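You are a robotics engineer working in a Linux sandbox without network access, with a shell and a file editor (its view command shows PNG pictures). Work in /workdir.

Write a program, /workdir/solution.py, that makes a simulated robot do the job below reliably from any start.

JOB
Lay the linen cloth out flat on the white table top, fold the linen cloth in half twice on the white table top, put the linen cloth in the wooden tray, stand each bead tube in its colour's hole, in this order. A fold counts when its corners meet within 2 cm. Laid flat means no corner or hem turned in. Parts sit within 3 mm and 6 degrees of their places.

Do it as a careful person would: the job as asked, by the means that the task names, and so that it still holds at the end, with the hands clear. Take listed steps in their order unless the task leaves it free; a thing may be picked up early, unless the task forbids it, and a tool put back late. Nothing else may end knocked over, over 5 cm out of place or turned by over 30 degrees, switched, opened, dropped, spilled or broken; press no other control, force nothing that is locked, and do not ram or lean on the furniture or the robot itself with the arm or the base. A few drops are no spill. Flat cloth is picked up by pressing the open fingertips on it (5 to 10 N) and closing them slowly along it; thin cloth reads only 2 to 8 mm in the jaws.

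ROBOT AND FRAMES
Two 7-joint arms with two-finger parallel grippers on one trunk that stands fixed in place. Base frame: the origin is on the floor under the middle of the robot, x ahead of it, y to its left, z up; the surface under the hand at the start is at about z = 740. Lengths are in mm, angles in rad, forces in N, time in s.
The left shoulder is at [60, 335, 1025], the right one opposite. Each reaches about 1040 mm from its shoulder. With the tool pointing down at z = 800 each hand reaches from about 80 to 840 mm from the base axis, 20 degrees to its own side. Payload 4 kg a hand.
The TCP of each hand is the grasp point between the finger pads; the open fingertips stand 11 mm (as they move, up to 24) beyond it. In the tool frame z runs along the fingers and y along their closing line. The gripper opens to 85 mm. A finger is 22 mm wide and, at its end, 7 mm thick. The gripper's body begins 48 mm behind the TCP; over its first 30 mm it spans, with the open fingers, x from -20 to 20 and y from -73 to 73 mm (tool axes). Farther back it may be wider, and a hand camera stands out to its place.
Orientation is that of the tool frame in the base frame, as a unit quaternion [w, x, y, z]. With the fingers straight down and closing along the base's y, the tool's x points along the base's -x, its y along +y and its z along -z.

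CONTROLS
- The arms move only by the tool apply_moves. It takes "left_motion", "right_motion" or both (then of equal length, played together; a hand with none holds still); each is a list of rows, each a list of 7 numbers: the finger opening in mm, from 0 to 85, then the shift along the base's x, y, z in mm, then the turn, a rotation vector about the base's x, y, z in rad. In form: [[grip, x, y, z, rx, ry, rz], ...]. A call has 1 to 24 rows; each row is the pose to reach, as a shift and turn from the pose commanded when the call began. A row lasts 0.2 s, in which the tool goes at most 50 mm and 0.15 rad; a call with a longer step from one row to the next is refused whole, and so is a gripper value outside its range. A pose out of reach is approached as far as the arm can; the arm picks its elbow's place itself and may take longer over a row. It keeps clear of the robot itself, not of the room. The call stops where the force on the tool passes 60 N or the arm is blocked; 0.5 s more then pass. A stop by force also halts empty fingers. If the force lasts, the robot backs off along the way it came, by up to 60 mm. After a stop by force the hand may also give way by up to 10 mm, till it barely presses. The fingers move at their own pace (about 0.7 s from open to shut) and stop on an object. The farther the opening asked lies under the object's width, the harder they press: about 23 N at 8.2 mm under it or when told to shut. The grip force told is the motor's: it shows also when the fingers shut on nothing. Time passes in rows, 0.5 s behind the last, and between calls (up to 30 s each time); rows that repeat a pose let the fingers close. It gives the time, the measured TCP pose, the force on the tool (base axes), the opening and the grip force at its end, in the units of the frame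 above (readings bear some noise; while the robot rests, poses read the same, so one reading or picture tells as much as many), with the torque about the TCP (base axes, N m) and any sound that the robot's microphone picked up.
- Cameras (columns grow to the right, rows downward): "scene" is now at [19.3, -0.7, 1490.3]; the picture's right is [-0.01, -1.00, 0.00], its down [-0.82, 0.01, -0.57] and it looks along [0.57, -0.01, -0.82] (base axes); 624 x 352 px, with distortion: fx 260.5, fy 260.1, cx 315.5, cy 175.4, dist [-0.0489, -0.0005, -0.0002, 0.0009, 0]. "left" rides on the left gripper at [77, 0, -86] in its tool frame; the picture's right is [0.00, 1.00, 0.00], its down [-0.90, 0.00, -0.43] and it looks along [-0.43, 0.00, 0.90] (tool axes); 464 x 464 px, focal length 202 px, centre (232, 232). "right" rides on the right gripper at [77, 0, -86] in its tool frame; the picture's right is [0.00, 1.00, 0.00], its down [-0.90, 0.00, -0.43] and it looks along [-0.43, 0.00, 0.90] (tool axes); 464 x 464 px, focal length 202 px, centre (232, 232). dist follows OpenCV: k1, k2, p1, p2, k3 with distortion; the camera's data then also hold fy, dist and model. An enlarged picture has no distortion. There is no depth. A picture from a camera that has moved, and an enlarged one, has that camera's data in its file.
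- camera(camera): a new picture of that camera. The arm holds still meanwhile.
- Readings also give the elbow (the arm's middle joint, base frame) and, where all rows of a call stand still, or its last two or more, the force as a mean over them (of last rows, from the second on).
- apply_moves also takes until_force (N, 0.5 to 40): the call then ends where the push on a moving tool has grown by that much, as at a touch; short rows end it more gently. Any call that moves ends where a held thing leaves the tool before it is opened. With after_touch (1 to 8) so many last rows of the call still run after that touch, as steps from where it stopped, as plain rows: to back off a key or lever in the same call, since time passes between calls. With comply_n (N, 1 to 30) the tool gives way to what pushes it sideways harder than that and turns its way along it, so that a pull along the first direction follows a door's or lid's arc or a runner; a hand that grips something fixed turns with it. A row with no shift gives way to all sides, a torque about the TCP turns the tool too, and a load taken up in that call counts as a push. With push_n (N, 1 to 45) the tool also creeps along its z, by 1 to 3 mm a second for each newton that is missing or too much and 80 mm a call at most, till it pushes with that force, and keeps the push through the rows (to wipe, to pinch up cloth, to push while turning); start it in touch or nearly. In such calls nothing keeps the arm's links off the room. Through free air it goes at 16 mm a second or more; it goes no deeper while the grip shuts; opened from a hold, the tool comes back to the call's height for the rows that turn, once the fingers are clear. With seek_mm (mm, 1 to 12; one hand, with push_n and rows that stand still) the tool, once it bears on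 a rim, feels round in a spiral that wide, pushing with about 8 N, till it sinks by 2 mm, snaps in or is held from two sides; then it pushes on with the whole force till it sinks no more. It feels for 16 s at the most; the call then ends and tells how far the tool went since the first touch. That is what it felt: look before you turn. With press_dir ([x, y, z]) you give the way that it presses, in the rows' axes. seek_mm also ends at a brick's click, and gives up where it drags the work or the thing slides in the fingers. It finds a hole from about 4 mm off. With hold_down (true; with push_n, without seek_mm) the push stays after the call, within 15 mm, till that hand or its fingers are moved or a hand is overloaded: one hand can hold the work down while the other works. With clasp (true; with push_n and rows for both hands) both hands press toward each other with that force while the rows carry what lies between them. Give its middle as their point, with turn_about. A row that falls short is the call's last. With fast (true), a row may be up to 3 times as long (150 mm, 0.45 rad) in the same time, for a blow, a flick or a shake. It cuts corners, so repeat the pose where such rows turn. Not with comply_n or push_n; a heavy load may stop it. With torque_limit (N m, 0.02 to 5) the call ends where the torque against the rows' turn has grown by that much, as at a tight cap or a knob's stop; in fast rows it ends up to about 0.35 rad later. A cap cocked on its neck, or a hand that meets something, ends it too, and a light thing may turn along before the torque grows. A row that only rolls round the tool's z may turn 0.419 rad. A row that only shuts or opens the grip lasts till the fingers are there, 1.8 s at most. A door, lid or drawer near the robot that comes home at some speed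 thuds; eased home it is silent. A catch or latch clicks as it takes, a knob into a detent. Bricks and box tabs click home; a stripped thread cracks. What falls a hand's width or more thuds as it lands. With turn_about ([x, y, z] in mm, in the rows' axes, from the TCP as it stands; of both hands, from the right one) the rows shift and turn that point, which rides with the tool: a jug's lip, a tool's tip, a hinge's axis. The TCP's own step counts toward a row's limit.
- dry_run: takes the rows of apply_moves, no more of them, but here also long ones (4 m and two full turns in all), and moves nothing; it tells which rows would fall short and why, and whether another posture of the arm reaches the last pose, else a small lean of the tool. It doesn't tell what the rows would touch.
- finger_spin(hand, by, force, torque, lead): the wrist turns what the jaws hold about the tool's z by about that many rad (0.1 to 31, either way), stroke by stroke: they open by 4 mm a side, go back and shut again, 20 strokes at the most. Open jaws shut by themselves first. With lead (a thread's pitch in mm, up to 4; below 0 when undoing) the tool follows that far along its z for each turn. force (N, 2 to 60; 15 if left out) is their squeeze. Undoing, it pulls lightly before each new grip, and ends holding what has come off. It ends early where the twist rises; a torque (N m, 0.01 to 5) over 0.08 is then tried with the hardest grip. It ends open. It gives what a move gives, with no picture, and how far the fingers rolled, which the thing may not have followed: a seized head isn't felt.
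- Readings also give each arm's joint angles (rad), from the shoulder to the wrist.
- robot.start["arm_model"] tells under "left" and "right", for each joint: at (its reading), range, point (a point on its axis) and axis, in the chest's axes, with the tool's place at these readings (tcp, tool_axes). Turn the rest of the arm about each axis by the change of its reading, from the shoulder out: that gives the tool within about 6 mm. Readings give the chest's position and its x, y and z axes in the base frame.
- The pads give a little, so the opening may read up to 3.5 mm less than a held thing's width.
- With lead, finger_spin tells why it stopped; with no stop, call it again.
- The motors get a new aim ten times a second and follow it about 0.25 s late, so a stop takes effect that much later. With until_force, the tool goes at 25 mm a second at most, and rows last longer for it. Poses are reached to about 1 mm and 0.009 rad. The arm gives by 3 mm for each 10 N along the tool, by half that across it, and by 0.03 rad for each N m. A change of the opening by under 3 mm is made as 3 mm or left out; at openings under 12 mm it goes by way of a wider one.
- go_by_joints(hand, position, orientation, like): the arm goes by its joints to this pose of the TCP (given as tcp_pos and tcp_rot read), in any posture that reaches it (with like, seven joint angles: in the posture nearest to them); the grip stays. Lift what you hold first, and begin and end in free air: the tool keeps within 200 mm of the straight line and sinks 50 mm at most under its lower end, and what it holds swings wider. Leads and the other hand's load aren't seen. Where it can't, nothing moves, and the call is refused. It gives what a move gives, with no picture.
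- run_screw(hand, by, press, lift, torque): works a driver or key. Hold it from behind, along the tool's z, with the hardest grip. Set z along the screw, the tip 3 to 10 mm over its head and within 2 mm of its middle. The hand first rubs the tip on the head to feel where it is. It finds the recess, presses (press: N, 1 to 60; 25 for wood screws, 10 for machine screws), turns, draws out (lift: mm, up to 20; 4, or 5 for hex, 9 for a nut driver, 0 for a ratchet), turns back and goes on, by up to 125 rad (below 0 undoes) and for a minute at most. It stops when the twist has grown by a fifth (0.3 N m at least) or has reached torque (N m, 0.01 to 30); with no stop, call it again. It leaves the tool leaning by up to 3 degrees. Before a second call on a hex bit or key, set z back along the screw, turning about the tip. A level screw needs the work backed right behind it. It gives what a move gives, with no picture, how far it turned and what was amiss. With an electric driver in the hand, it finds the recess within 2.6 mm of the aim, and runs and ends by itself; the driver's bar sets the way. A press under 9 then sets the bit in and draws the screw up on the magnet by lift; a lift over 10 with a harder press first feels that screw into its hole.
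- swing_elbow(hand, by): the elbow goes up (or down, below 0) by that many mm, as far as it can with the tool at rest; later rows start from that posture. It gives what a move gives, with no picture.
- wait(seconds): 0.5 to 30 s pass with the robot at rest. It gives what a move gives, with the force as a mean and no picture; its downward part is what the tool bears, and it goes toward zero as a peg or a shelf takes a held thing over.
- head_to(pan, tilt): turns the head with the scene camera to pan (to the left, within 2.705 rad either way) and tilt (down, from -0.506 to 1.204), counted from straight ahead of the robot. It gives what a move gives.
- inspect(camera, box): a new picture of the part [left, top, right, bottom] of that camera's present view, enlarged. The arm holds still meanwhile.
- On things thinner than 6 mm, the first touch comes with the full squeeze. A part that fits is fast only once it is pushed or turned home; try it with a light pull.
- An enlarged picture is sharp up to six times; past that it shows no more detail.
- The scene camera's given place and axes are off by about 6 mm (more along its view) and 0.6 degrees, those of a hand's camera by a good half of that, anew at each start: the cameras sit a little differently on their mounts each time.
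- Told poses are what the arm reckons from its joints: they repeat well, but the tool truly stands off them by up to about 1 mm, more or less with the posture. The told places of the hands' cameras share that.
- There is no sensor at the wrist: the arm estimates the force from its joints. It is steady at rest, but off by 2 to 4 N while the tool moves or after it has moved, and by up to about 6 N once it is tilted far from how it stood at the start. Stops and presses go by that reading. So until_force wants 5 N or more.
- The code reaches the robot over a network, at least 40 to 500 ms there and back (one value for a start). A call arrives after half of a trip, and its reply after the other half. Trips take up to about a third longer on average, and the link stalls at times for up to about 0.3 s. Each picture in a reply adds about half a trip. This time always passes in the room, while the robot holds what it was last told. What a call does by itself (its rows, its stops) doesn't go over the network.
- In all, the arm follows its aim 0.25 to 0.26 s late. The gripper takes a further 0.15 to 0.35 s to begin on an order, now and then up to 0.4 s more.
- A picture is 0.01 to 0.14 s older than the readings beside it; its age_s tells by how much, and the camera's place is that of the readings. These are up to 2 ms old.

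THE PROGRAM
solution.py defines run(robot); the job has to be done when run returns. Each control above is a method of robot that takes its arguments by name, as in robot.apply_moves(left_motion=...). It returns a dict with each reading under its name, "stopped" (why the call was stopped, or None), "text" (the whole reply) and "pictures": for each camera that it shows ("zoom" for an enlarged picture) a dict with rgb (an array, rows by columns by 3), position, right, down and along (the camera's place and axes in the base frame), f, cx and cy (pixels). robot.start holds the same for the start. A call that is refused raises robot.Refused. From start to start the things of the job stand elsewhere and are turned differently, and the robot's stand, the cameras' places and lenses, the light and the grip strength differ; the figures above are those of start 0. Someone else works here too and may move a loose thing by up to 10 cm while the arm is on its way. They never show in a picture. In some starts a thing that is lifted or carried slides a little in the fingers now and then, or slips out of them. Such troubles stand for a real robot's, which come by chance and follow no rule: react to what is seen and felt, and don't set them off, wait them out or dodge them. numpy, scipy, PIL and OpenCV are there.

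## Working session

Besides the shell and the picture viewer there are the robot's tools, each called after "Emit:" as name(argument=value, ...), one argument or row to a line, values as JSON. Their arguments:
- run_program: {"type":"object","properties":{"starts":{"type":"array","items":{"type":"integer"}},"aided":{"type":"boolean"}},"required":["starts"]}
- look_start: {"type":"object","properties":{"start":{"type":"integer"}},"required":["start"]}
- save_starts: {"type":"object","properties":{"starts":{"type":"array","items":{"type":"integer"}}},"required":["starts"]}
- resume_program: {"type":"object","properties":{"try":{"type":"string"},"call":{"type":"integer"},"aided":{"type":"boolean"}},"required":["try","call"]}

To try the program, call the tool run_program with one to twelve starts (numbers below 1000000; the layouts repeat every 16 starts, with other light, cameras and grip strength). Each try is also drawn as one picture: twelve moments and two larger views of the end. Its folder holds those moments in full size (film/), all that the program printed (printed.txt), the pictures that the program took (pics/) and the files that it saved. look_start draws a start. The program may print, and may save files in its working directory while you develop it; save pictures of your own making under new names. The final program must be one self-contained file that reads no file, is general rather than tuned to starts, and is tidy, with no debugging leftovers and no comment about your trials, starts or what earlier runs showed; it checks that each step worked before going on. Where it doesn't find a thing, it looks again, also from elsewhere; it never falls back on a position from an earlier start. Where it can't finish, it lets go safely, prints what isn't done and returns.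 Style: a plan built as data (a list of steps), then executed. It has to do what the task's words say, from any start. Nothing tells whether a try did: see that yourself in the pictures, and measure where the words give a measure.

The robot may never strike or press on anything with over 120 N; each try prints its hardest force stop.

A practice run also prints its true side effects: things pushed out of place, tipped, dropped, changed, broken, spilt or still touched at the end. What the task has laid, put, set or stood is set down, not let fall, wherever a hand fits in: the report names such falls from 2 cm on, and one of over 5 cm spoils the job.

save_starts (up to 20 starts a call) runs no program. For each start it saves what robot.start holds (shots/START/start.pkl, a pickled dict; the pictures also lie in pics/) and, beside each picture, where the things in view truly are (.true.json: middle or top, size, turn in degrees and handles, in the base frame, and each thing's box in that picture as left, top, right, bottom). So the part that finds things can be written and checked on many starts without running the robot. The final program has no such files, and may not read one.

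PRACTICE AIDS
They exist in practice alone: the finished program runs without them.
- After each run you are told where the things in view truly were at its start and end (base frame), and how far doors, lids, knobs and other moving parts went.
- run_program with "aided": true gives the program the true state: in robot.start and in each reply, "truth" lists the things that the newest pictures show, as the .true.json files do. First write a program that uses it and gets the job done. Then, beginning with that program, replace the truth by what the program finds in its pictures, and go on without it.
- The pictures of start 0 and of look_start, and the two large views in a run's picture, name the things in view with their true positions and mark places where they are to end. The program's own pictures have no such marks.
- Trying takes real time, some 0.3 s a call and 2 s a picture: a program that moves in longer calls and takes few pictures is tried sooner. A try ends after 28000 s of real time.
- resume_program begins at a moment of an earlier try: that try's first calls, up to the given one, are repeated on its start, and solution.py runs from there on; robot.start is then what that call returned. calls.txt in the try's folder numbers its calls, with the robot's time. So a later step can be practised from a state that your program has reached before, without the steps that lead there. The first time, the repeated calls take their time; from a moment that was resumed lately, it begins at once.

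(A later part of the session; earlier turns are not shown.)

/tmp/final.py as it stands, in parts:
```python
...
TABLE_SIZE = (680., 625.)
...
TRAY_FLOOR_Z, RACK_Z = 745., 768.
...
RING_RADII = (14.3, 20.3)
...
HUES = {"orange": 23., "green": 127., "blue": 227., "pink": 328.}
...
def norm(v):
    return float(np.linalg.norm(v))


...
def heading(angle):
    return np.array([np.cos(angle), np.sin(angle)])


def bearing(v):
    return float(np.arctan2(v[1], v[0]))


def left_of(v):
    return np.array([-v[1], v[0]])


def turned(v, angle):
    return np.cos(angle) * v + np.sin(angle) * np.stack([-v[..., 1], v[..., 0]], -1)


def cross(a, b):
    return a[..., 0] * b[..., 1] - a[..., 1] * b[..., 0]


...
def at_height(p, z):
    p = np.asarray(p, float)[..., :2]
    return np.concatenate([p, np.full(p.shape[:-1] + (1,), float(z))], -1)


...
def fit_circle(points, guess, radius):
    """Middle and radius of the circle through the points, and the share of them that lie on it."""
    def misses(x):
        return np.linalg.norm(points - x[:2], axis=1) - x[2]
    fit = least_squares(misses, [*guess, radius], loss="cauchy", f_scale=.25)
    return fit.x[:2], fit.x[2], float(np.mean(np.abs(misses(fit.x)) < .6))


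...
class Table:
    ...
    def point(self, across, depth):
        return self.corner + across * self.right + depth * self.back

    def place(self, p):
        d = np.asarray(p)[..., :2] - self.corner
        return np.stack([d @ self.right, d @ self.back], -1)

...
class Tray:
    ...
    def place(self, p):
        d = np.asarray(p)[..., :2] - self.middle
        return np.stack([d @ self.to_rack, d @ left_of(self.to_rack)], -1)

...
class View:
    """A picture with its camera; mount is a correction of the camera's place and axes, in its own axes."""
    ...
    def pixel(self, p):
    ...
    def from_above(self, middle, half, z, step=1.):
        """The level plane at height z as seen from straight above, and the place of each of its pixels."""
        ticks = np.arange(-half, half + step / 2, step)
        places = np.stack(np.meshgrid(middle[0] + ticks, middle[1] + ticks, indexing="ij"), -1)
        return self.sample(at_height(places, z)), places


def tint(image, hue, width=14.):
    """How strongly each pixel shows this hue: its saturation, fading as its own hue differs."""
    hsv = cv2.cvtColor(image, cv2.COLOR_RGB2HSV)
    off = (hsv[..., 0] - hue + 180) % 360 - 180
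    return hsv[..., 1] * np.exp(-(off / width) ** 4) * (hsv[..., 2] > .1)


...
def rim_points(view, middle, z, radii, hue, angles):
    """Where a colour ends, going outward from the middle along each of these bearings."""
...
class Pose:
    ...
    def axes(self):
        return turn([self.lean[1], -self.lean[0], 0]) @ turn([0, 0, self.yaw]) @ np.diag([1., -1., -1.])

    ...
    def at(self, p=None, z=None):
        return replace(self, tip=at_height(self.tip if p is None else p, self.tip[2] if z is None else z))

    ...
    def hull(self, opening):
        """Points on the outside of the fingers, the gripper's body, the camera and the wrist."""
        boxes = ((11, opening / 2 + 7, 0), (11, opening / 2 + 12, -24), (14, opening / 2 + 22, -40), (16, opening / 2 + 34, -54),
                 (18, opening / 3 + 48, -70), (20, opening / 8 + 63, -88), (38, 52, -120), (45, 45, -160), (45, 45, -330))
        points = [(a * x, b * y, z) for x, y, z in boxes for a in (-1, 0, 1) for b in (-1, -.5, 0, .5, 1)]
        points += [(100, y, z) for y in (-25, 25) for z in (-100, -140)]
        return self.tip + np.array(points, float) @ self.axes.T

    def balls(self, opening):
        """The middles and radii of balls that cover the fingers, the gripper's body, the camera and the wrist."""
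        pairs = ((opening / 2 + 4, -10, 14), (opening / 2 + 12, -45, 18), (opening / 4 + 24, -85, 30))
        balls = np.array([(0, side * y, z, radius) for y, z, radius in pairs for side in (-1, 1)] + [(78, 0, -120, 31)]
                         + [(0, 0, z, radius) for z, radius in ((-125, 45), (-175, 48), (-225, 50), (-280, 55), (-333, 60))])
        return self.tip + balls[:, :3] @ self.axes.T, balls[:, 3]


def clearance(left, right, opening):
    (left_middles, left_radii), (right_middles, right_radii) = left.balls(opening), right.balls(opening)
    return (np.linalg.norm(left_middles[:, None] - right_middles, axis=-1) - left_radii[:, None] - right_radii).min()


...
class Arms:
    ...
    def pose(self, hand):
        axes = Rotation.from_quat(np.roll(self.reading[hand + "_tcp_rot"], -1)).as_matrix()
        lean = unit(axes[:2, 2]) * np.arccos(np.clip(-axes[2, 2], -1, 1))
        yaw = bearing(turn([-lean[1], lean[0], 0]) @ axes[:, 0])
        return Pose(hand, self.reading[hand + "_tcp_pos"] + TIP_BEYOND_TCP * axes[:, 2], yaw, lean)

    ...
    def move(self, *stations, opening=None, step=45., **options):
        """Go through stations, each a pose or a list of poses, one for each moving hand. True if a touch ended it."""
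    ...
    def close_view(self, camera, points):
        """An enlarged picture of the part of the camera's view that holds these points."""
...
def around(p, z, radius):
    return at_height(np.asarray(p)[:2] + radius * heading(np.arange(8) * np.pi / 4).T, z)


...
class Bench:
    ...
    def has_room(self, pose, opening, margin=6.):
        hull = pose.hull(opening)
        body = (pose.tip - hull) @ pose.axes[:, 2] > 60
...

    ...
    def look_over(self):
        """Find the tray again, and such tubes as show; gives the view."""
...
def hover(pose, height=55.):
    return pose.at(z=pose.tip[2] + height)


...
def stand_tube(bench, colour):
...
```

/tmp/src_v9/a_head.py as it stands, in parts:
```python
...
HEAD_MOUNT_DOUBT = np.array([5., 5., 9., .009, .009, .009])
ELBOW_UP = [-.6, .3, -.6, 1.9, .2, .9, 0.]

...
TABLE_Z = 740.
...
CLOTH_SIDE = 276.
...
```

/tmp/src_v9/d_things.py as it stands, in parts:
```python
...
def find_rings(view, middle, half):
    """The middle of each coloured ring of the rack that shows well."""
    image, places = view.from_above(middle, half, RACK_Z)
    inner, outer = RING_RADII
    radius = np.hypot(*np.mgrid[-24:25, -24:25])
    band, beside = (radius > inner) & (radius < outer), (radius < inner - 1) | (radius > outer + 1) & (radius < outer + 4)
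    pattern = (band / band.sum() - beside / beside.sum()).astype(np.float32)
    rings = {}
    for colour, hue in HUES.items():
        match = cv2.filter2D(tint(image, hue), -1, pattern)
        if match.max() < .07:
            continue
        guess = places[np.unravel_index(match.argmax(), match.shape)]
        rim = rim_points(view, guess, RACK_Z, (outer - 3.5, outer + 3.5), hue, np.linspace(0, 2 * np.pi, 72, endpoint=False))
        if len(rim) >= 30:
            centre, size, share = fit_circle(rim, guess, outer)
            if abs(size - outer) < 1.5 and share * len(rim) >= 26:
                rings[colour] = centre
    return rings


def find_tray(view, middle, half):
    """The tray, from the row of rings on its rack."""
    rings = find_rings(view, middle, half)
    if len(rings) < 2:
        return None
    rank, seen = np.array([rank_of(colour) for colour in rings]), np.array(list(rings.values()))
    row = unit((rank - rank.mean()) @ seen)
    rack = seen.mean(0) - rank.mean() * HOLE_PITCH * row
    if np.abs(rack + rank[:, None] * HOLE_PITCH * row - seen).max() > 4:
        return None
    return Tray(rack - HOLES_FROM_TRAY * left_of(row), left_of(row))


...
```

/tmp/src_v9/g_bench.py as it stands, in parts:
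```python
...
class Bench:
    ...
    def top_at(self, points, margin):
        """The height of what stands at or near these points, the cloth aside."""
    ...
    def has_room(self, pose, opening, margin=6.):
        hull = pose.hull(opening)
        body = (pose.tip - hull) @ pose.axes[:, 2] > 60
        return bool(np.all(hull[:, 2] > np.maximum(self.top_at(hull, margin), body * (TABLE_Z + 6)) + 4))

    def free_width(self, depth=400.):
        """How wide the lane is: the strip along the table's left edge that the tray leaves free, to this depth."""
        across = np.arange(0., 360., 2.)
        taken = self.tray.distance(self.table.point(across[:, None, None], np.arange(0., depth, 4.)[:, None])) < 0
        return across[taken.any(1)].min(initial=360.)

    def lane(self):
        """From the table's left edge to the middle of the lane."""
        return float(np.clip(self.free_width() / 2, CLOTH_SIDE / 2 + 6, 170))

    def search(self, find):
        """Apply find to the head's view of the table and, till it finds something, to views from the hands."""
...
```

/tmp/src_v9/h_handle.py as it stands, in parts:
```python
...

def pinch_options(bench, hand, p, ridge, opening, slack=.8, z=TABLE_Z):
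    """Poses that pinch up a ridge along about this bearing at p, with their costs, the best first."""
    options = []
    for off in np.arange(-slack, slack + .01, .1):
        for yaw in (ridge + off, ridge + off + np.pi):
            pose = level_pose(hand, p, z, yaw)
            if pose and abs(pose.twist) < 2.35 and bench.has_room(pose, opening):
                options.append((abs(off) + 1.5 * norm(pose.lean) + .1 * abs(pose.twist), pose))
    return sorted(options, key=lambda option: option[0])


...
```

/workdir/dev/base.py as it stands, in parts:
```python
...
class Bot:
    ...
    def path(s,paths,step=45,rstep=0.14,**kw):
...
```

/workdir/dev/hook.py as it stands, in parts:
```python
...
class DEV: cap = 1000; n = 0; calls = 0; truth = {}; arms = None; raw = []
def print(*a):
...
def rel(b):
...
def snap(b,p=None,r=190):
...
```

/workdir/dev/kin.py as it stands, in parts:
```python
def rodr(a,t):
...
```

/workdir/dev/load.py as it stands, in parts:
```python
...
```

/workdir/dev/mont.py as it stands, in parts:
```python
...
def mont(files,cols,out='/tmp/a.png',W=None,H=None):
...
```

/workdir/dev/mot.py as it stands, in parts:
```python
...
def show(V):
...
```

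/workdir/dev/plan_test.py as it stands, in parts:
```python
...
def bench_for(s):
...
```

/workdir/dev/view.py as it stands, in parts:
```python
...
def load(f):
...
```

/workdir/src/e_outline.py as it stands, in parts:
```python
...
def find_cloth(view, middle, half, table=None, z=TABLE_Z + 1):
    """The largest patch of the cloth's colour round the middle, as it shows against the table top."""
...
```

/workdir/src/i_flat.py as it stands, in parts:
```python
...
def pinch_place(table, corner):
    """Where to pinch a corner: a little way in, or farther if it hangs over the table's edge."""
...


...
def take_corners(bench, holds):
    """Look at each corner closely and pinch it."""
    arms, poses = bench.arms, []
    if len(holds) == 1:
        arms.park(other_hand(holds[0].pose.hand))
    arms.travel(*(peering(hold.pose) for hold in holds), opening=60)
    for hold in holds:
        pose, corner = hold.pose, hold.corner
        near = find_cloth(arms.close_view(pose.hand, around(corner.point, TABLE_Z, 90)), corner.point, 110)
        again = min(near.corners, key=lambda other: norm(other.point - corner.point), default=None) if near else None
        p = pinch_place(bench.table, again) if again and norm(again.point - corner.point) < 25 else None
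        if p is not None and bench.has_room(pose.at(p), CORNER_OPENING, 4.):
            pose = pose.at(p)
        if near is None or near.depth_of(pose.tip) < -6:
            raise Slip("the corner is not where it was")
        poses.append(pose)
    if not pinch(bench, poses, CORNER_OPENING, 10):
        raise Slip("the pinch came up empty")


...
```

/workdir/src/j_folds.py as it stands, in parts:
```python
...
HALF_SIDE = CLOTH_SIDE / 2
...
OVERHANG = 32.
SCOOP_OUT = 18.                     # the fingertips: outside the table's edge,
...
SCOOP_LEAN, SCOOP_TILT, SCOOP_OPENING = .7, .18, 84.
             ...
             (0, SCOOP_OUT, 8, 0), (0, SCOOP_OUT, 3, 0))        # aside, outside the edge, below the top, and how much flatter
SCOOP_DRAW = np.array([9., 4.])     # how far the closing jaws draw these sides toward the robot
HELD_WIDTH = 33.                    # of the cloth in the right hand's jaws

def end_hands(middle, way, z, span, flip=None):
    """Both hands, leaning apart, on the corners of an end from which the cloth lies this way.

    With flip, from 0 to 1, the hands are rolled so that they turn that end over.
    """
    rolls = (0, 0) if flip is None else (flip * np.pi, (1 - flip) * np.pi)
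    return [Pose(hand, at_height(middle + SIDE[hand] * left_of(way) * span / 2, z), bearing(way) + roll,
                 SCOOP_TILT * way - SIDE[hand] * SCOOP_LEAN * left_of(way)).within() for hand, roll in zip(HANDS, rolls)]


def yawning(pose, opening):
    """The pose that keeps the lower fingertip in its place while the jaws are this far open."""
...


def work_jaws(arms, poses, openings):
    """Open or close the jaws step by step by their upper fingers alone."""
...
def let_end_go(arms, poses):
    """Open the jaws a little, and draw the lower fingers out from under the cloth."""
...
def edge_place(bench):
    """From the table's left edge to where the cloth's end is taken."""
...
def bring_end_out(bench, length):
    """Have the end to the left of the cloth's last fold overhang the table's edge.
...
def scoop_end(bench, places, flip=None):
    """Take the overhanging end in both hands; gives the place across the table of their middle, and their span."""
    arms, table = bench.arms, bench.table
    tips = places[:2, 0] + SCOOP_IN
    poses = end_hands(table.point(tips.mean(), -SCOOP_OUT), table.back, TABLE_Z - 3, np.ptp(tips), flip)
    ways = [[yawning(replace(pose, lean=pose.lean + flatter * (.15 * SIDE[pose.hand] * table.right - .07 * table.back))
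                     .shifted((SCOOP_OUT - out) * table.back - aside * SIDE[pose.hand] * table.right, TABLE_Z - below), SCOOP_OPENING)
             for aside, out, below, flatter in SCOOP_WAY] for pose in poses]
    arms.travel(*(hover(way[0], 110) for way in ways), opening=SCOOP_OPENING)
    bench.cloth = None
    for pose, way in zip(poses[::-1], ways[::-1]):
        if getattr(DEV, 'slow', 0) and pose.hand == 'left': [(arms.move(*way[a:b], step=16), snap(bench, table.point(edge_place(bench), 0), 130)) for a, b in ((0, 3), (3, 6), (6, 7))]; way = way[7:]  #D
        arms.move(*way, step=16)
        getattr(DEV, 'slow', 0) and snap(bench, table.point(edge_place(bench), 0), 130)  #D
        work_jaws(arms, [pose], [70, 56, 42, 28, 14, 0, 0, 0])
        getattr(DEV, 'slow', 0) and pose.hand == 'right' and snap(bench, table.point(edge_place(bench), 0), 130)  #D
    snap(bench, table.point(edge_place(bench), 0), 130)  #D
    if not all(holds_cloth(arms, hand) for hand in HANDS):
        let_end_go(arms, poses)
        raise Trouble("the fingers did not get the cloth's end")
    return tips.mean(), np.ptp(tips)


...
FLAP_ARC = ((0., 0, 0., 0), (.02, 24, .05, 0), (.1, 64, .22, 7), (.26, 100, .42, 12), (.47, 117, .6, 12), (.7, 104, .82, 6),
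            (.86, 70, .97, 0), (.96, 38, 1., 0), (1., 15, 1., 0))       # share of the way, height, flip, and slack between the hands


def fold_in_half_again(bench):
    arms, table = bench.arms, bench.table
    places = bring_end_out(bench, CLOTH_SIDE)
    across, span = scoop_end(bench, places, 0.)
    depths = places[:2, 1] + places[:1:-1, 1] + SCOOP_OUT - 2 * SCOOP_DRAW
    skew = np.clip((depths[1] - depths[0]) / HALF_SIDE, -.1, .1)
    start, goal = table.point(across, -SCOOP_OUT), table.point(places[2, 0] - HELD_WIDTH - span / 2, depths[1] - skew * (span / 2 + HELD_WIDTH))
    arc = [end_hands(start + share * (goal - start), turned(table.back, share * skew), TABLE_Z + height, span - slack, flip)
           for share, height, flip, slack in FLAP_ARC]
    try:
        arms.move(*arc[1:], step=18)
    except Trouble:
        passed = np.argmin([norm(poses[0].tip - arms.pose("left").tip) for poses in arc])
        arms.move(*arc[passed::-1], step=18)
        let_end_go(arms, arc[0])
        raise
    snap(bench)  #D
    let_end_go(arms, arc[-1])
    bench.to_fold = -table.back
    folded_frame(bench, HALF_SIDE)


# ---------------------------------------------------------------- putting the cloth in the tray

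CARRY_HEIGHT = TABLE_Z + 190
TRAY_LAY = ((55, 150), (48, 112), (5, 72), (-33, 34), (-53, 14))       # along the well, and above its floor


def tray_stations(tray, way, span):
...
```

View /tmp/a.png

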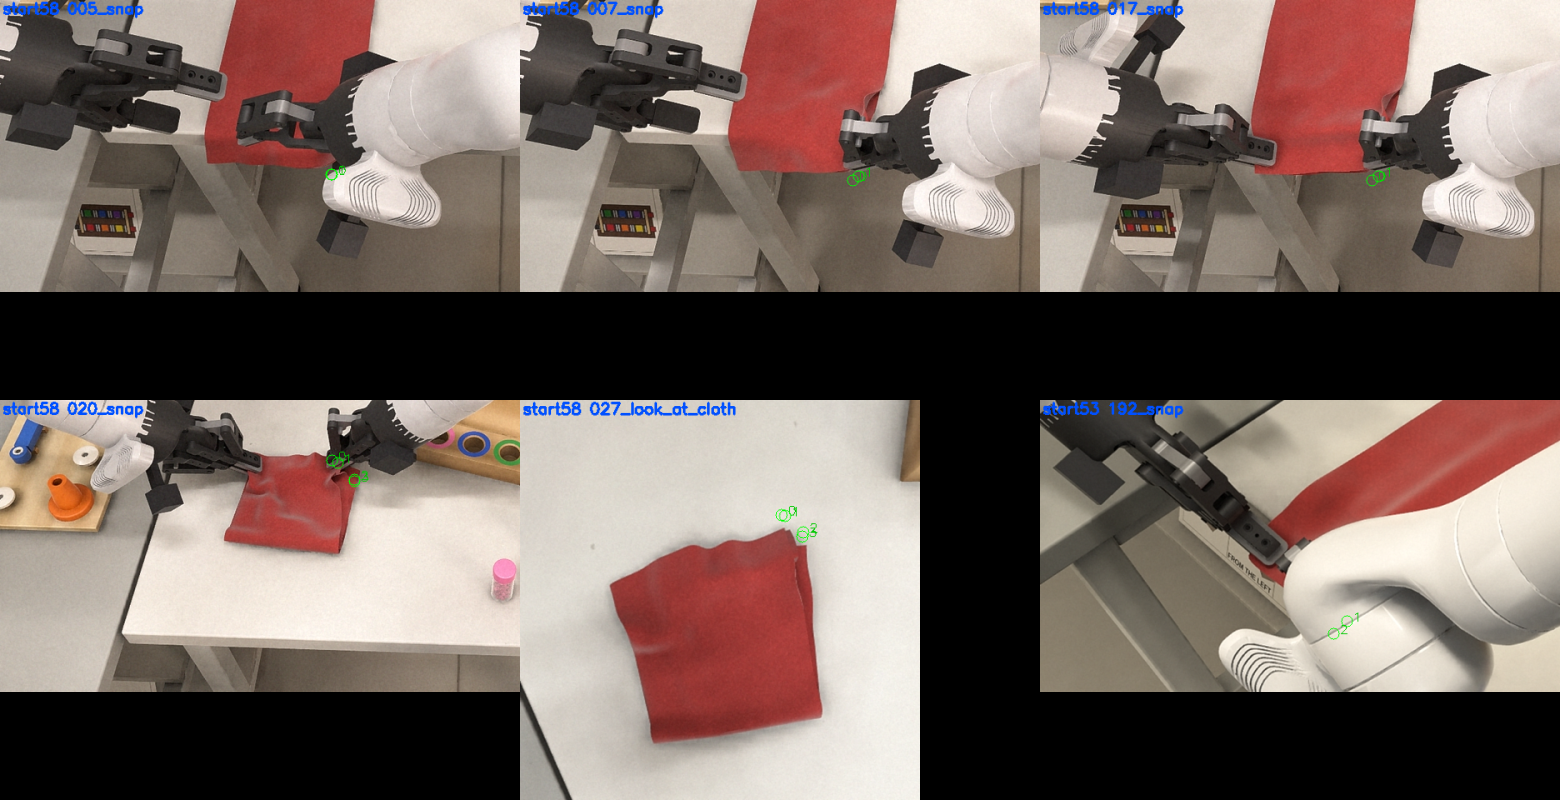

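```bash
cd /workdir; python3 - <<'E'
s=open('src/j_folds.py').read()
i=s.index("        if getattr(DEV, 'slow', 0) and pose.hand == 'left'"); j=s.index("    snap(bench, table.point(edge_place(bench), 0), 130)  #D\n    if not all(holds")
s=s[:i]+'''        arms.move(*way, step=16)
        work_jaws(arms, [pose], [70, 56, 42, 28, 14, 0, 0, 0])
'''+s[j:]
i=s.index("SCOOP_DRAW = "); j=s.index("\n\ndef end_hands")
s=s[:i]+s[j:]
i=s.index("def fold_in_half_again"); j=s.index("    snap(bench)  #D\n    let_end_go(arms, arc[-1])")
s=s[:i]+'''def fold_in_half_again(bench):
    arms, table = bench.arms, bench.table
    places = bring_end_out(bench, CLOTH_SIDE)
    across, span = scoop_end(bench, places, 0.)
    skew = np.clip((places[1, 1] + places[2, 1] - places[0, 1] - places[3, 1]) / HALF_SIDE, -.1, .1)
    start = table.point(across, -SCOOP_OUT)

    def arc_onto(corner):
        goal = corner - turned((FLAP_LANDS[0] + span / 2) * table.right + (FLAP_LANDS[1] - places[1, 1] - OVERHANG) * table.back, skew)
        return [end_hands(start + share * (goal - start), turned(table.back, share * skew), TABLE_Z + height, span - slack, flip)
                for share, height, flip, slack in FLAP_ARC]

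    corner = table.point(*(places[2] - SCOOP_DRAW))
    arc = arc_onto(corner)
    try:
        arms.move(*arc[1:-2], step=18)
        seen = corner_near(arms, "right", corner, 55)[1]
        print("  far corner", table.place(corner), seen and (table.place(seen.point), round(seen.angle)), rel(bench))  #D
        if seen and 55 < seen.angle < 125:
            corner = seen.point
            arc = arc_onto(corner)
        arms.move(*arc[-3:], step=18)
    except Trouble:
        passed = np.argmin([norm(poses[0].tip - arms.pose("left").tip) for poses in arc])
        arms.move(*arc[passed::-1], step=18)
        let_end_go(arms, arc[0])
        raise
'''+s[j:]
s=s.replace('''and slack between the hands
''','''and slack between the hands
SCOOP_DRAW = np.array([2., 15.])    # how far the far right corner is drawn to the left and toward the robot meanwhile
FLAP_LANDS = (25., 10.)             # how far to the right of and beyond the right hand's fingertips the flap's corner lands
''')
open('src/j_folds.py','w').write(s)

s=open('src/h_handle.py').read()
s=s.replace('''def pinch_options(''','''def corner_near(arms, hand, p, half):
    """The cloth round p, as this hand's camera sees it, and its corner there; None for what does not show."""
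    cloth = find_cloth(arms.close_view(hand, around(p, TABLE_Z, half)), p, half + 20)
    corners = [corner for corner in cloth.corners if norm(corner.point - p) < 25] if cloth else []
    return cloth, min(corners, key=lambda corner: norm(corner.point - p), default=None)


def pinch_options(''',1)
open('src/h_handle.py','w').write(s)

s=open('src/i_flat.py').read()
old=s[s.index("        pose, corner = hold.pose, hold.corner\n        near ="):s.index("        if p is not None and bench.has_room(pose.at(p)")]
s=s.replace(old,'''        pose = hold.pose
        near, corner = corner_near(arms, pose.hand, hold.corner.point, 90)
        p = corner and pinch_place(bench.table, corner)
''')
open('src/i_flat.py','w').write(s)

s=open('src/a_head.py').read()
s=s.replace("ELBOW_UP = [-.6, .3, -.6, 1.9, .2, .9, 0.]","ELBOW_UP = [-.3, .35, 0., 1.55, 0., 1.25, .3]")
open('src/a_head.py','w').write(s)
E
python3 - <<'E'
import pickle,glob,numpy as np
np.set_printoptions(precision=2,suppress=True,linewidth=200)
for s in (49,53,58,62):
    fs=sorted(glob.glob(f'/workdir/runs/068_start{s}/d*look_over.pkl'))
    for f in fs[:1]+fs[3:4]+fs[-1:]:
        r=pickle.load(open(f,'rb'))['read']; print(s,f[-18:-14],np.array(r['left_joint angles']),np.array(r['right_joint angles']))
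E
cat dev/ik.py | head -60; cat /tmp/t16.py | head -40
```

```text
49 d004 [-0.55 -0.04 -0.01  1.98 -0.05  1.12  0.56] [-0.87 -0.04 -0.32  1.97 -0.07  1.12  0.58]
49 d026 [-0.22 -0.06  0.3   1.99 -0.04  1.11  0.54] [-0.19 -0.06  0.33  1.99 -0.04  1.11  0.54]
49 d358 [-1.96 -0.08 -1.31  1.95 -0.14  1.13  0.7 ] [ 0.77 -0.19  1.14  2.01  0.15  1.12  0.33]
53 d004 [-0.53 -0.04  0.    1.98 -0.05  1.12  0.56] [-0.58 -0.04 -0.04  1.98 -0.06  1.12  0.57]
53 d026 [-0.52 -0.05  0.02  1.99 -0.06  1.11  0.56] [-0.5  -0.04  0.04  1.98 -0.06  1.12  0.57]
53 d406 [-0.49 -0.04  0.04  1.98 -0.05  1.11  0.56] [-1.83  0.55 -1.86  1.96  0.56  1.28 -0.2 ]
58 d004 [-0.64 -0.04 -0.1   1.98 -0.06  1.11  0.56] [-0.88 -0.04 -0.32  1.97 -0.07  1.12  0.58]
58 d026 [-0.54 -0.04  0.01  1.98 -0.07  1.12  0.57] [-0.7  -0.04 -0.16  1.98 -0.06  1.12  0.57]
58 d213 [-0.32 -0.05  0.2   1.99 -0.04  1.11  0.54] [ 0.5  -0.12  0.95  2.01  0.07  1.11  0.42]
62 d004 [-0.54 -0.04  0.    1.98 -0.06  1.12  0.56] [-0.62 -0.04 -0.08  1.98 -0.07  1.12  0.57]
62 d026 [-0.29 -0.05  0.24  1.99 -0.05  1.11  0.55] [-0.31 -0.05  0.21  1.99 -0.04  1.12  0.55]
62 d237 [-2.21  0.1  -1.74  1.95  0.06  1.12  0.46] [ 0.53 -0.12  0.97  2.01  0.07  1.11  0.43]
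import sys; sys.path.insert(0,'/workdir/dev')
from plan_test import *
Rot=Rotation
exec(open('/workdir/dev/kin.py').read())
ST=pickle.load(open('/workdir/shots/0/start.pkl','rb')); K={h:Kin(ST,h) for h in HANDS}
def follow(poses,q=None):
    k=K[poses[0].hand]; q=np.array(ELBOW_UP) if q is None else q; worst=0; out=[]
    cur=park_pose(poses[0].hand); q,e=k.ik(cur.tcp,cur.axes,q)
    for P in poses:
        for (b,) in poses_between([cur],[P],45,.14):
            q,e=k.ik(b.tcp,b.axes,q); worst=max(worst,e)
        cur=P; out.append((round(e,3),q.round(1).tolist(),k.fk(q)[2][3].round().tolist()))
    return out
import sys; sys.path.insert(0,'/workdir/dev')
from ik import *
import load as L
def walk(poses):
    k=K[poses[0].hand]; q=np.array(ELBOW_UP); cur=park_pose(poses[0].hand); q,e=k.ik(cur.tcp,cur.axes,q); out=[]
    for P in poses:
        for (b,) in poses_between([cur],[P],45,.14): q,e=k.ik(b.tcp,b.axes,q)
        cur=P; out.append((e,q))
    return out
def rep(st):
    o=[walk([x[i] for x in st]) for i in (0,1)]
    return ' '.join('%s e%.2f q7 %.1f..%.1f'%(HANDS[i][0],max(x[0] for x in o[i]),min(x[1][6] for x in o[i]),max(x[1][6] for x in o[i])) for i in (0,1))
for s in range(16):
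    b=bench_for(s); T=b.table; a=edge_place(b); moved=[]
    for c,t in list(b.tubes.items()):
        if np.all(b.table.place(t)<(b.lane()+188,470)): del b.tubes[c]; b.tubes[c]=free_spot(b,t); moved.append((T.place(t).round().tolist(),T.place(b.tubes[c]).round().tolist()))
    got=[]; L.stand_aside=lambda b,c: got.extend(c); clear_tray(b)
    way=way_into_tray(b,90)
    arc=[end_hands(T.point(a-10*sh,-17+235*sh),T.back,740+h,90-sl,f) for sh,h,f,sl in FLAP_ARC]
    W=[]; L.wipe=lambda b,*st,**k: W.append(st); b.to_fold=T.back
    
    print(s,a,'moved',moved,got,[T.place(free_spot(b,b.tubes[c])).round().tolist() for c in got],'way %.2f'%bearing(way),'room',[''.join(str(int(b.has_room(yawning(x[i],22) if k==8 else x[i],22*(k==8),2.))) for k,x in enumerate(arc)) for i in (0,1)],rep(arc),"scoop lean",[(round(p.lean@T.back,2),round(p.lean@T.right,2)) for p in arc[0]+arc[-1]],"tray",[(round(p.lean@way,2),round(p.lean@left_of(way),2)) for p in tray_stations(b.tray,way,90)[-1]])
```

```bash
cd /workdir; python3 - <<'E'
import pickle,glob,numpy as np
np.set_printoptions(precision=2,suppress=True,linewidth=200)
for f in sorted(glob.glob('/workdir/runs/068_start53/d2[0-2]*.pkl')):
    r=pickle.load(open(f,'rb'))['read']; print(f[-22:-4].split('/')[-1].ljust(20),np.array(r['right_joint angles']),r['right_elbow'],r['right_tcp_pos'],'L',np.array(r['left_joint angles']))
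for t in pickle.load(open(f,'rb'))['truth']: print(t['name'],t.get('centre') or t.get('top'),t.get('size'))
E
python3 dev/view.py 2 700x420 runs/068_start53/d220* runs/068_start53/d003*
```

```text
d200_look_over       [-1.62  0.82 -2.02  1.96  0.77  1.53 -0.53] [28.9, -633.1, 1315.1] [327.1, -469.8, 1023.9] L [-1.83  0.53 -1.84  1.96  0.54  1.27 -0.18]
d202_look_at_cloth   [-1.62  0.82 -2.02  1.96  0.77  1.53 -0.53] [30.1, -633.0, 1316.0] [327.3, -469.7, 1024.0] L [-0.23  0.95 -1.04  1.14  0.85  1.33 -0.49]
d209_look_over       [-1.49  0.99 -2.15  1.96  0.87  1.71 -0.72] [72.1, -679.0, 1258.8] [327.4, -470.4, 1023.8] L [-2.05  0.23 -1.72  1.96  0.21  1.13  0.26]
d211_look_at_cloth   [-1.49  0.99 -2.15  1.96  0.87  1.71 -0.72] [72.9, -679.0, 1260.0] [327.8, -470.4, 1023.8] L [-0.48  0.7  -0.94  1.55  0.65  1.1  -0.52]
d217_snap            [ 0.73  1.2  -0.6   1.27  1.75  0.69 -3.02] [355.1, -74.1, 1182.0] [543.0, 281.0, 756.4] L [-0.51  1.54 -1.1   0.54  0.53  1.76  0.8 ]
d220_put_in_tray     [-0.27  1.4  -1.7   0.54  0.92  1.48  0.53] [455.9, -450.1, 1102.9] [771.6, -158.1, 946.3] L [ 0.61  0.71  0.02  1.4   0.24  0.31 -1.65]
d227_look_over       [-1.65  0.79 -2.    1.96  0.75  1.49 -0.48] [21.0, -623.0, 1324.1] [327.2, -470.6, 1023.3] L [-2.04  0.22 -1.71  1.95  0.22  1.13  0.25]
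d229_look_at_cloth   [-1.65  0.79 -2.    1.96  0.75  1.49 -0.48] [22.3, -623.1, 1325.1] [327.9, -469.9, 1023.4] L [ 0.02  1.04 -0.84  0.81  0.75  1.33 -0.3 ]
linen cloth [799.0, 116.0, 749.0] None
white table top [704.0, -35.0, 740.0] [680.0, 625.0]
wooden tray [704.0, -152.0, 745.0] [174.0, 174.0]
wooden tray [685.0, -136.0, 754.0] [184.0, 234.0, 28.0]
bead tube [440.0, 8.0, 768.0] [24.0, 24.0, 56.0]
bead tube [355.0, -72.0, 768.0] [24.0, 24.0, 56.0]
bead tube [391.0, 32.0, 768.0] [24.0, 24.0, 56.0]
bead tube [482.0, -46.0, 768.0] [24.0, 24.0, 56.0]
tension disc [951.0, 347.0, 762.0] [30.0, 30.0, 7.0]
cone holder [906.0, 392.0, 774.0] [50.0, 50.0, 46.0]
violet cord cone [1033.0, 265.0, 813.0] [52.0, 52.0, 125.0]
spooler parts board [999.0, 355.0, 757.0] [156.0, 250.0, 35.0]
guide mast [1091.0, 320.0, 835.0] [10.0, 10.0, 168.0]
guide arm [1027.0, 384.0, 765.0] [21.0, 79.0, 12.0]
tension disc [961.0, 450.0, 762.0] [30.0, 30.0, 7.0]
```

View /tmp/a.png

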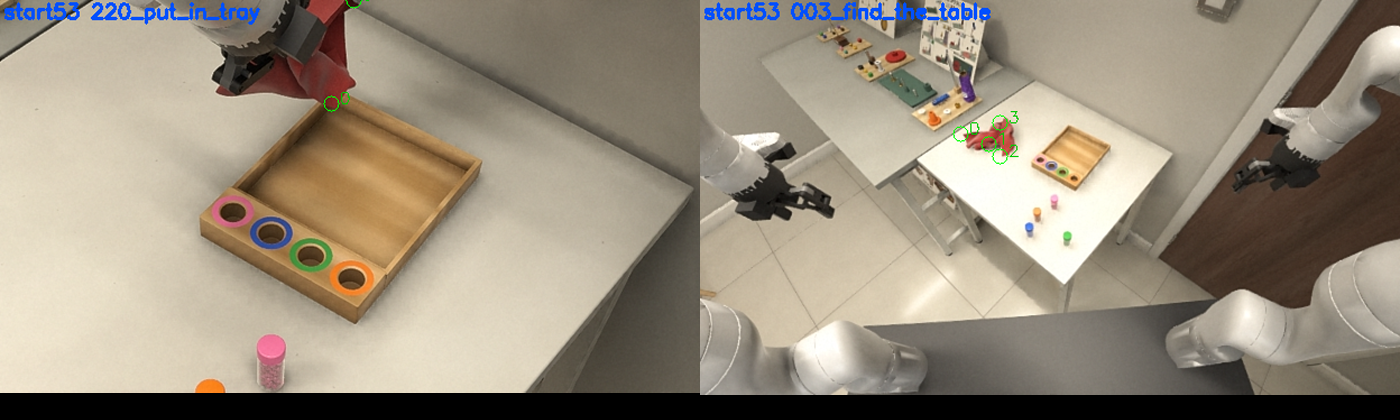

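```bash
cd /workdir; cat dev/plan_test.py | head -30; cat > /tmp/t28.py <<'E'
import sys; sys.path.insert(0,'/workdir/dev')
from ik import *
from view import load as ld
p=ld('/workdir/runs/068_start53/d003_find_the_table.pkl'); b=bench_for(5)
for u in ((470,272),(405,228),(430,248)):
    d=cv2.undistortPoints(np.array([[u]],float),np.array([[p['f'],0,p['cx']],[0,p['f'],p['cy']],[0,0,1]]),np.array(p['dist']))[0,0]
    r=np.array(p['right'])*d[0]+np.array(p['down'])*d[1]+np.array(p['along']); x=np.array(p['position'])-r*p['position'][2]/r[2]; print(u,b.table.place(x))
im=cv2.resize(p['bgr'],None,fx=2,fy=2); v=View(p)
for dep in (635,700,800):
    for a in range(-400,1400,40):
        for z in (0,):
            q=v.pixel(at_height(b.table.point(a,dep),z))*2; cv2.circle(im,(int(q[0]),int(q[1])),2,(0,255,0) if dep==635 else (255,0,0) if dep==700 else (0,0,255),-1)
cv2.imwrite('/tmp/a.png',im)
for s in range(16):
    b=bench_for(s); T=b.table; out=[]
    for way in heading(bearing(b.tray.to_rack) + np.arange(4) * np.pi / 2).T:
        st=tray_stations(b.tray,way,90)
        leans = [(pose.lean @ way, abs(cross(way, pose.lean))) for poses in st for pose in poses]
        strain=abs(bearing(way)) + 3 * np.linalg.norm(np.array(leans) - (SCOOP_TILT, SCOOP_LEAN), axis=1).max()
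        dep=max((T.place(P.balls(0)[0])[:,1]+P.balls(0)[1]).max() for ps in st for P in ps)
        out.append((round(strain,2),round(bearing(way),2),int(dep)))
    print(s,round(np.degrees(bearing(T.back))),T.place(b.tray.middle).round(),sorted(out)[:2])
E
python3 /tmp/t28.py
```

```text
import sys; sys.path.insert(0,'/workdir/dev')
from load import *
import load as L, json
L.dists=lambda:''
class R:
    class Refused(Exception): pass
def bench_for(s):
    st=pickle.load(open(f'/workdir/shots/{s}/start.pkl','rb')); r=R(); r.start=st
    T=json.load(open(f'/workdir/shots/{s}/pics/000_scene.true.json')); p={'truth':T['things']}
    b=Bench(r); b.table=true_table(p); b.tray=true_tray(p)
    b.tubes={c:np.array(t['centre'][:2]) for c,t in zip(HUES,tru(p,'bead tube'))}
    return b
def rect(b,t,s,w,d,a=0):
    return np.array([b.table.point(t,s)+turned(i*w/2*b.table.right+j*d/2*b.table.back,a) for i,j in((-1,-1),(1,-1),(1,1),(-1,1))])
class NoView:
    def sample(s,p): return np.ones(p.shape)
def cloth_of(C):
    pts=np.vstack([np.linspace(C[k],C[(k+1)%4],int(norm(C[k]-C[(k+1)%4])),endpoint=False) for k in range(4)]); return Cloth(pts,NoView())
if __name__=='__main__':
  for s in range(16):
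    b=bench_for(s); t0=time.time()
    for c,t in list(b.tubes.items()):
        if b.table.place(t)[0]<b.lane()+188: del b.tubes[c]; b.tubes[c]=free_spot(b,t); print(' moved',b.table.place(t),b.table.place(b.tubes[c]))
    c=cloth_of(rect(b,b.lane(),175,277,277)); P=first_ridge(b,c)
    out=[s,'free',b.free_width(),'lane',b.lane(),c.flaw(),c.is_open(248),P and ['%.2f tw%.2f'%(norm(p.lean),p.twist) for p in P]]
    C=rect(b,b.lane(),130,277,138); P=second_ridge(b,C); b.to_fold=b.table.back
    if P is None:
        got=[]; L.wipe=lambda b,*st,**k: got.append(st)
        turn_doubled(b,C,0.); out+=[[('%.2f'%norm(p.lean),'%.1f'%p.twist) for p in got[0][0]+got[0][-1]]]
    else: out+=[[round(norm(p.lean),2) for p in P]]
(470, 272) [1279.7  634.6]
(405, 228) [849.2 633.3]
(430, 248) [1031.1  616.2]
0 -45 [483. 278.] [(np.float64(0.47), -0.47, 454), (np.float64(1.76), 1.1, 616)]
1 0 [430. 113.] [(np.float64(0.28), 0.28, 286), (np.float64(1.71), -1.29, 407)]
2 -45 [415. 133.] [(np.float64(0.66), -0.66, 290), (np.float64(1.21), 0.91, 462)]
3 0 [415. 319.] [(np.float64(1.62), 0.54, 469), (np.float64(3.55), -1.03, 430)]
4 0 [417. 310.] [(np.float64(0.26), -0.26, 482), (np.float64(3.23), 1.31, 461)]
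5 -45 [414. 389.] [(np.float64(2.37), 0.87, 677), (np.float64(2.38), -0.7, 542)]
6 0 [466. 276.] [(np.float64(0.05), 0.05, 425), (np.float64(3.84), 1.62, 412)]
7 0 [422. 162.] [(np.float64(0.56), -0.56, 359), (np.float64(1.01), 1.01, 441)]
8 0 [456. 181.] [(np.float64(0.4), -0.4, 364), (np.float64(2.19), 1.17, 415)]
9 0 [422. 160.] [(np.float64(0.03), 0.03, 306), (np.float64(3.41), 1.61, 355)]
10 0 [424. 357.] [(np.float64(0.68), -0.26, 513), (np.float64(3.42), -1.83, 455)]
11 0 [447. 380.] [(np.float64(0.72), 0.24, 531), (np.float64(3.44), 1.82, 479)]
12 0 [452. 142.] [(np.float64(0.05), 0.05, 291), (np.float64(1.86), 1.62, 465)]
13 -45 [517. 109.] [(np.float64(0.91), -0.91, 266), (np.float64(1.38), 0.66, 425)]
14 0 [405. 294.] [(np.float64(0.09), 0.09, 448), (np.float64(3.64), 1.66, 458)]
15 0 [400. 216.] [(np.float64(0.23), -0.23, 384), (np.float64(3.08), 1.34, 407)]
```

View /tmp/a.png

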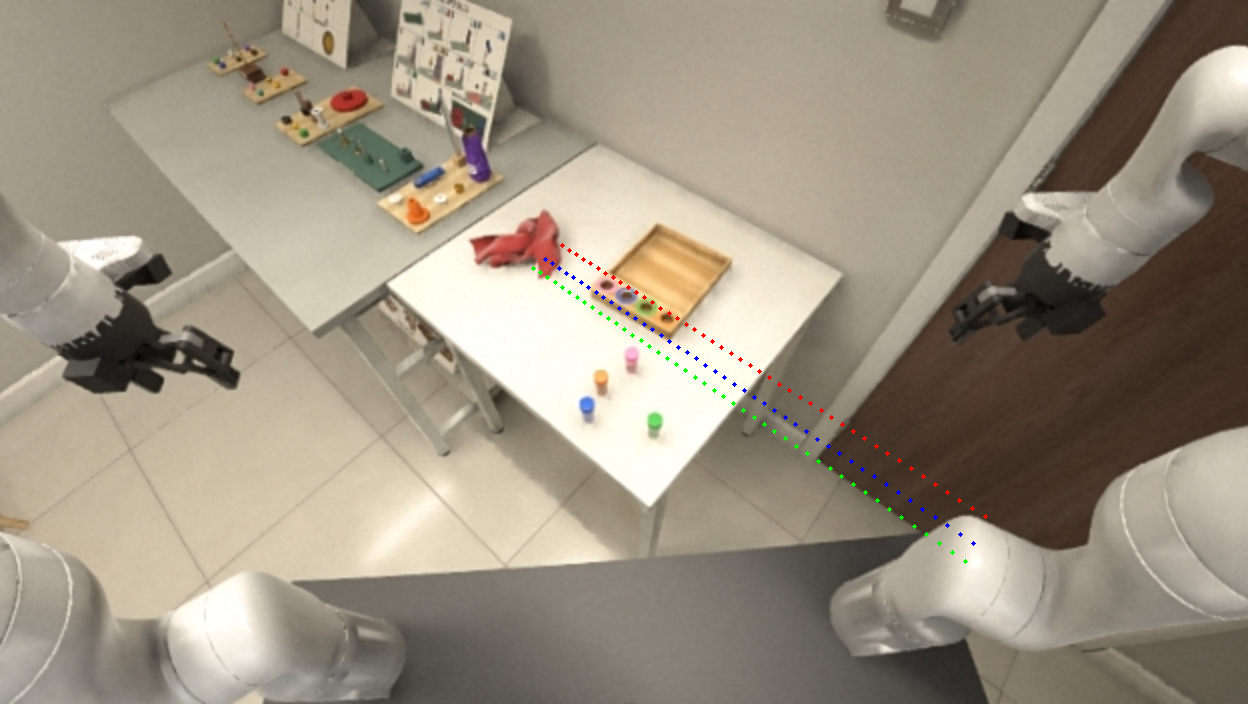

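```bash
cd /workdir; python3 - <<'E'
s=open('src/g_bench.py').read()
s=s.replace('''        body = (pose.tip - hull) @ pose.axes[:, 2] > 60
        return bool(np.all(hull[:, 2] > np.maximum(self.top_at(hull, margin), body * (TABLE_Z + 6)) + 4))
''','''        body = (pose.tip - hull) @ pose.axes[:, 2] > 60
        return bool(np.all(hull[:, 2] > np.maximum(self.top_at(hull, margin), body * (TABLE_Z + 6)) + 4)) and not self.near_wall(pose)

    def near_wall(self, pose):
        """Whether the hand or its wrist gets near the wall behind the table."""
        middles, radii = pose.balls(60)
        return (self.table.place(middles)[:, 1] + radii).max() > TABLE_SIZE[1] - 10

    def off_wall(self, pose):
        """The same pose, leaning toward the wall with its fingers as far as its wrist needs."""
        while self.near_wall(pose) and pose.lean @ self.table.back < 1:
            pose = replace(pose, lean=pose.lean + .03 * self.table.back)
        return pose
''')
open('src/g_bench.py','w').write(s)
E
cat > /tmp/t28.py <<'E'
import sys; sys.path.insert(0,'/workdir/dev')
from ik import *
for s in range(16):
    b=bench_for(s); T=b.table; out=[]; b.tubes={}
    for way in heading(bearing(b.tray.to_rack) + np.arange(4) * np.pi / 2).T:
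        st=[[b.off_wall(p) for p in ps] for ps in tray_stations(b.tray,way,90)]
        leans = [(pose.lean @ way, abs(cross(way, pose.lean))) for poses in st for pose in poses]
        strain=abs(bearing(way)) + 3 * np.linalg.norm(np.array(leans) - (SCOOP_TILT, SCOOP_LEAN), axis=1).max()
        up=[next((z for z in range(0,60,2) if b.has_room(yawning(hover(P,z),22),22,2.)),99) for P in st[-1]]
        out.append((round(float(strain),2),round(bearing(way),2),up,[(round(float(p.lean@way),2),round(float(p.lean@left_of(way)),2)) for p in st[-1]],int(min(clearance(*ps,0) for ps in st))))
    print(s,round(np.degrees(bearing(T.back))),*sorted(out)[:2])
E
python3 /tmp/t28.py
```

```text
0 -45 (0.47, -0.47, [0, 0], [(0.18, -0.7), (0.18, 0.7)], 68) (1.76, 1.1, [0, 0], [(0.18, -0.7), (0.17, 0.67)], 67)
1 0 (0.28, 0.28, [0, 0], [(0.18, -0.7), (0.18, 0.7)], 68) (1.71, -1.29, [0, 0], [(0.18, -0.7), (0.18, 0.7)], 67)
2 -45 (0.66, -0.66, [0, 0], [(0.18, -0.7), (0.18, 0.7)], 68) (1.21, 0.91, [0, 0], [(0.17, -0.64), (0.18, 0.7)], 68)
3 0 (1.62, 0.54, [0, 2], [(0.18, -0.7), (0.2, 0.69)], 67) (3.55, -1.03, [0, 0], [(0.64, -0.43), (0.18, 0.7)], 64)
4 0 (0.26, -0.26, [0, 0], [(0.18, -0.7), (0.18, 0.7)], 68) (3.23, 1.31, [0, 0], [(0.18, -0.7), (0.44, 0.32)], 63)
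5 -45 (2.38, -0.7, [0, 0], [(0.36, -0.68), (0.18, 0.7)], 67) (2.52, 0.87, [0, 0], [(0.18, -0.7), (0.35, 0.31)], 64)
6 0 (0.05, 0.05, [0, 0], [(0.18, -0.7), (0.18, 0.7)], 68) (3.84, 1.62, [0, 0], [(0.18, -0.7), (0.31, 0.07)], 43)
7 0 (0.56, -0.56, [0, 0], [(0.18, -0.7), (0.18, 0.7)], 68) (1.01, 1.01, [0, 0], [(0.18, -0.7), (0.18, 0.7)], 68)
8 0 (0.4, -0.4, [0, 0], [(0.18, -0.7), (0.18, 0.7)], 68) (2.19, 1.17, [0, 0], [(0.18, -0.7), (0.24, 0.64)], 66)
9 0 (0.03, 0.03, [0, 0], [(0.18, -0.7), (0.18, 0.7)], 68) (3.41, 1.61, [0, 0], [(0.18, -0.7), (0.32, 0.26)], 58)
10 0 (0.68, -0.26, [0, 0], [(0.18, -0.7), (0.18, 0.7)], 68) (3.42, -1.83, [0, 0], [(0.37, 0.24), (0.18, 0.7)], 24)
11 0 (0.72, 0.24, [0, 0], [(0.18, -0.7), (0.18, 0.7)], 68) (3.44, 1.82, [6, 0], [(-0.04, -0.87), (0.15, -0.16)], 25)
12 0 (0.05, 0.05, [0, 0], [(0.18, -0.7), (0.18, 0.7)], 68) (1.86, 1.62, [0, 0], [(0.18, -0.7), (0.18, 0.7)], 67)
13 -45 (0.91, -0.91, [0, 0], [(0.18, -0.7), (0.18, 0.7)], 68) (1.38, 0.66, [0, 0], [(0.14, -0.46), (0.18, 0.7)], 66)
14 0 (0.09, 0.09, [0, 0], [(0.18, -0.7), (0.18, 0.7)], 68) (3.64, 1.66, [0, 0], [(0.18, -0.7), (0.25, 0.14)], 48)
15 0 (0.23, -0.23, [0, 0], [(0.18, -0.7), (0.18, 0.7)], 68) (3.08, 1.34, [0, 0], [(0.18, -0.7), (0.4, 0.42)], 64)
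```

```bash
cd /workdir; python3 - <<'E'
s=open('src/d_things.py').read()
old=s[s.index("        if match.max() < .07:\n"):s.index("def find_tray")]
s=s.replace(old,'''        if match.max() > .07:
            rings[colour] = measure_ring(view, colour, places[np.unravel_index(match.argmax(), match.shape)])
    return {colour: ring for colour, ring in rings.items() if ring is not None}


def measure_ring(view, colour, guess, least=26):
    """The middle of the ring that lies about there, if at least so many of 72 points of its rim show."""
    outer = RING_RADII[1]
    rim = rim_points(view, guess, RACK_Z, (outer - 3.5, outer + 3.5), HUES[colour], np.linspace(0, 2 * np.pi, 72, endpoint=False))
    if len(rim) < least + 4:
        return None
    centre, size, share = fit_circle(rim, guess, outer)
    return centre if abs(size - outer) < 1.5 and share * len(rim) >= least else None


''')
open('src/d_things.py','w').write(s)
E
cat > /tmp/t29.py <<'E'
import sys,glob; sys.path.insert(0,'/workdir/dev'); from flaps import *
from mont import mont
ims=[]
for f in sorted(glob.glob('/workdir/runs/06[0-8]_start*/d*stand_tube.pkl')):
    p=load(f)
    if p['camera']!='right' or p['f']<230: continue
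    v=View(p,'right',p['mount']); r=p['read']; ax=Rotation.from_quat(np.roll(r['right_tcp_rot'],-1)).as_matrix()
    hole=(np.array(r['right_tcp_pos'])+15*ax[:,2])[:2]
    im,_=v.from_above(hole,25,RACK_Z); c=max(HUES,key=lambda c:(tint(im,HUES[c],10)>.35).sum()*(.4 if c=='orange' else 1))
    a=find_rings(v,hole,45).get(c)
    rim = rim_points(v, hole, RACK_Z, (16.8,23.8), HUES[c], np.linspace(0, 2 * np.pi, 72, endpoint=False))
    ce,si,sh=fit_circle(rim,hole,20.3) if len(rim)>5 else (hole,0,0)
    print(f[14:-15],c,None if a is None else (a-hole).round(1),len(rim),round(sh*len(rim)),round(si,1),(ce-hole).round(1))
    if a is None:
        im=p['bgr'].copy()
        for q in v.pixel(at_height(rim,RACK_Z)): cv2.circle(im,(int(q[0]),int(q[1])),2,(0,0,255),-1)
        ims.append(im)
mont(ims[::3][:8],4,'/tmp/a.png',380,380)
E
python3 /tmp/t29.py
```

```text
068_start49/d323 orange [-0.3 -0.4] 69 58 20.4 [-0.3 -0.3]
068_start49/d337 green [-0.5 -0.5] 51 51 20.3 [-0.5 -0.5]
068_start49/d351 blue [ 0.3 -0.7] 54 53 20.4 [ 0.3 -0.8]
068_start49/d365 pink [-0.8  0.2] 66 54 20.4 [-0.8  0.2]
068_start54/d183 orange None 62 41 20.5 [-0.6  0.3]
068_start54/d186 orange None 63 40 20.5 [-0.3 -1.5]
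068_start54/d189 orange None 61 41 20.6 [-0.4  1.7]
068_start58/d178 orange [ 1.5 -0.9] 71 54 20.4 [ 1.5 -0.9]
068_start58/d192 green [ 0.9 -0.3] 52 52 20.3 [ 0.9 -0.3]
068_start58/d206 blue [-0.1  0.6] 54 53 20.4 [-0.1  0.6]
068_start58/d220 pink [-0.4  0.6] 60 55 20.5 [-0.4  0.6]
068_start59/d195 orange [1.  0.9] 69 60 20.5 [1.  0.9]
068_start59/d209 blue [-10.   44.4] 4 0 0 [0. 0.]
068_start59/d212 green None 31 31 20.4 [-0.1  0.1]
068_start59/d215 green None 34 34 20.3 [-0.3  0.1]
068_start59/d241 green None 37 37 20.4 [-0.2  1. ]
068_start59/d244 blue [-11.1  44.7] 4 0 0 [0. 0.]
068_start59/d247 blue [-10.8  44.8] 5 0 0 [0. 0.]
068_start59/d273 blue [-10.8  46.2] 4 0 0 [0. 0.]
068_start59/d276 blue [-11.2  45. ] 4 0 0 [0. 0.]
068_start59/d279 blue [-10.2  45.4] 5 0 0 [0. 0.]
068_start59/d305 green [-1.   0.8] 39 39 20.4 [-1.   0.8]
068_start59/d320 blue [0.2 0.6] 55 54 20.5 [0.2 0.6]
068_start59/d334 pink [-0.2 -0.3] 58 53 20.6 [-0.2 -0.3]
068_start62/d179 orange None 67 60 20.5 [0.2 2.1]
068_start62/d183 orange None 66 61 20.5 [0.6 1.3]
068_start62/d187 orange None 67 57 20.5 [0.2 2.3]
068_start62/d201 orange [-0.1  1.9] 69 58 20.6 [-0.1  1.9]
068_start62/d216 green [0.9 1.1] 52 52 20.5 [0.9 1.1]
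068_start62/d230 blue [0.5 0.5] 56 53 20.5 [0.5 0.5]
068_start62/d244 pink [-0.  -0.2] 57 55 20.6 [-0.  -0.2]
```

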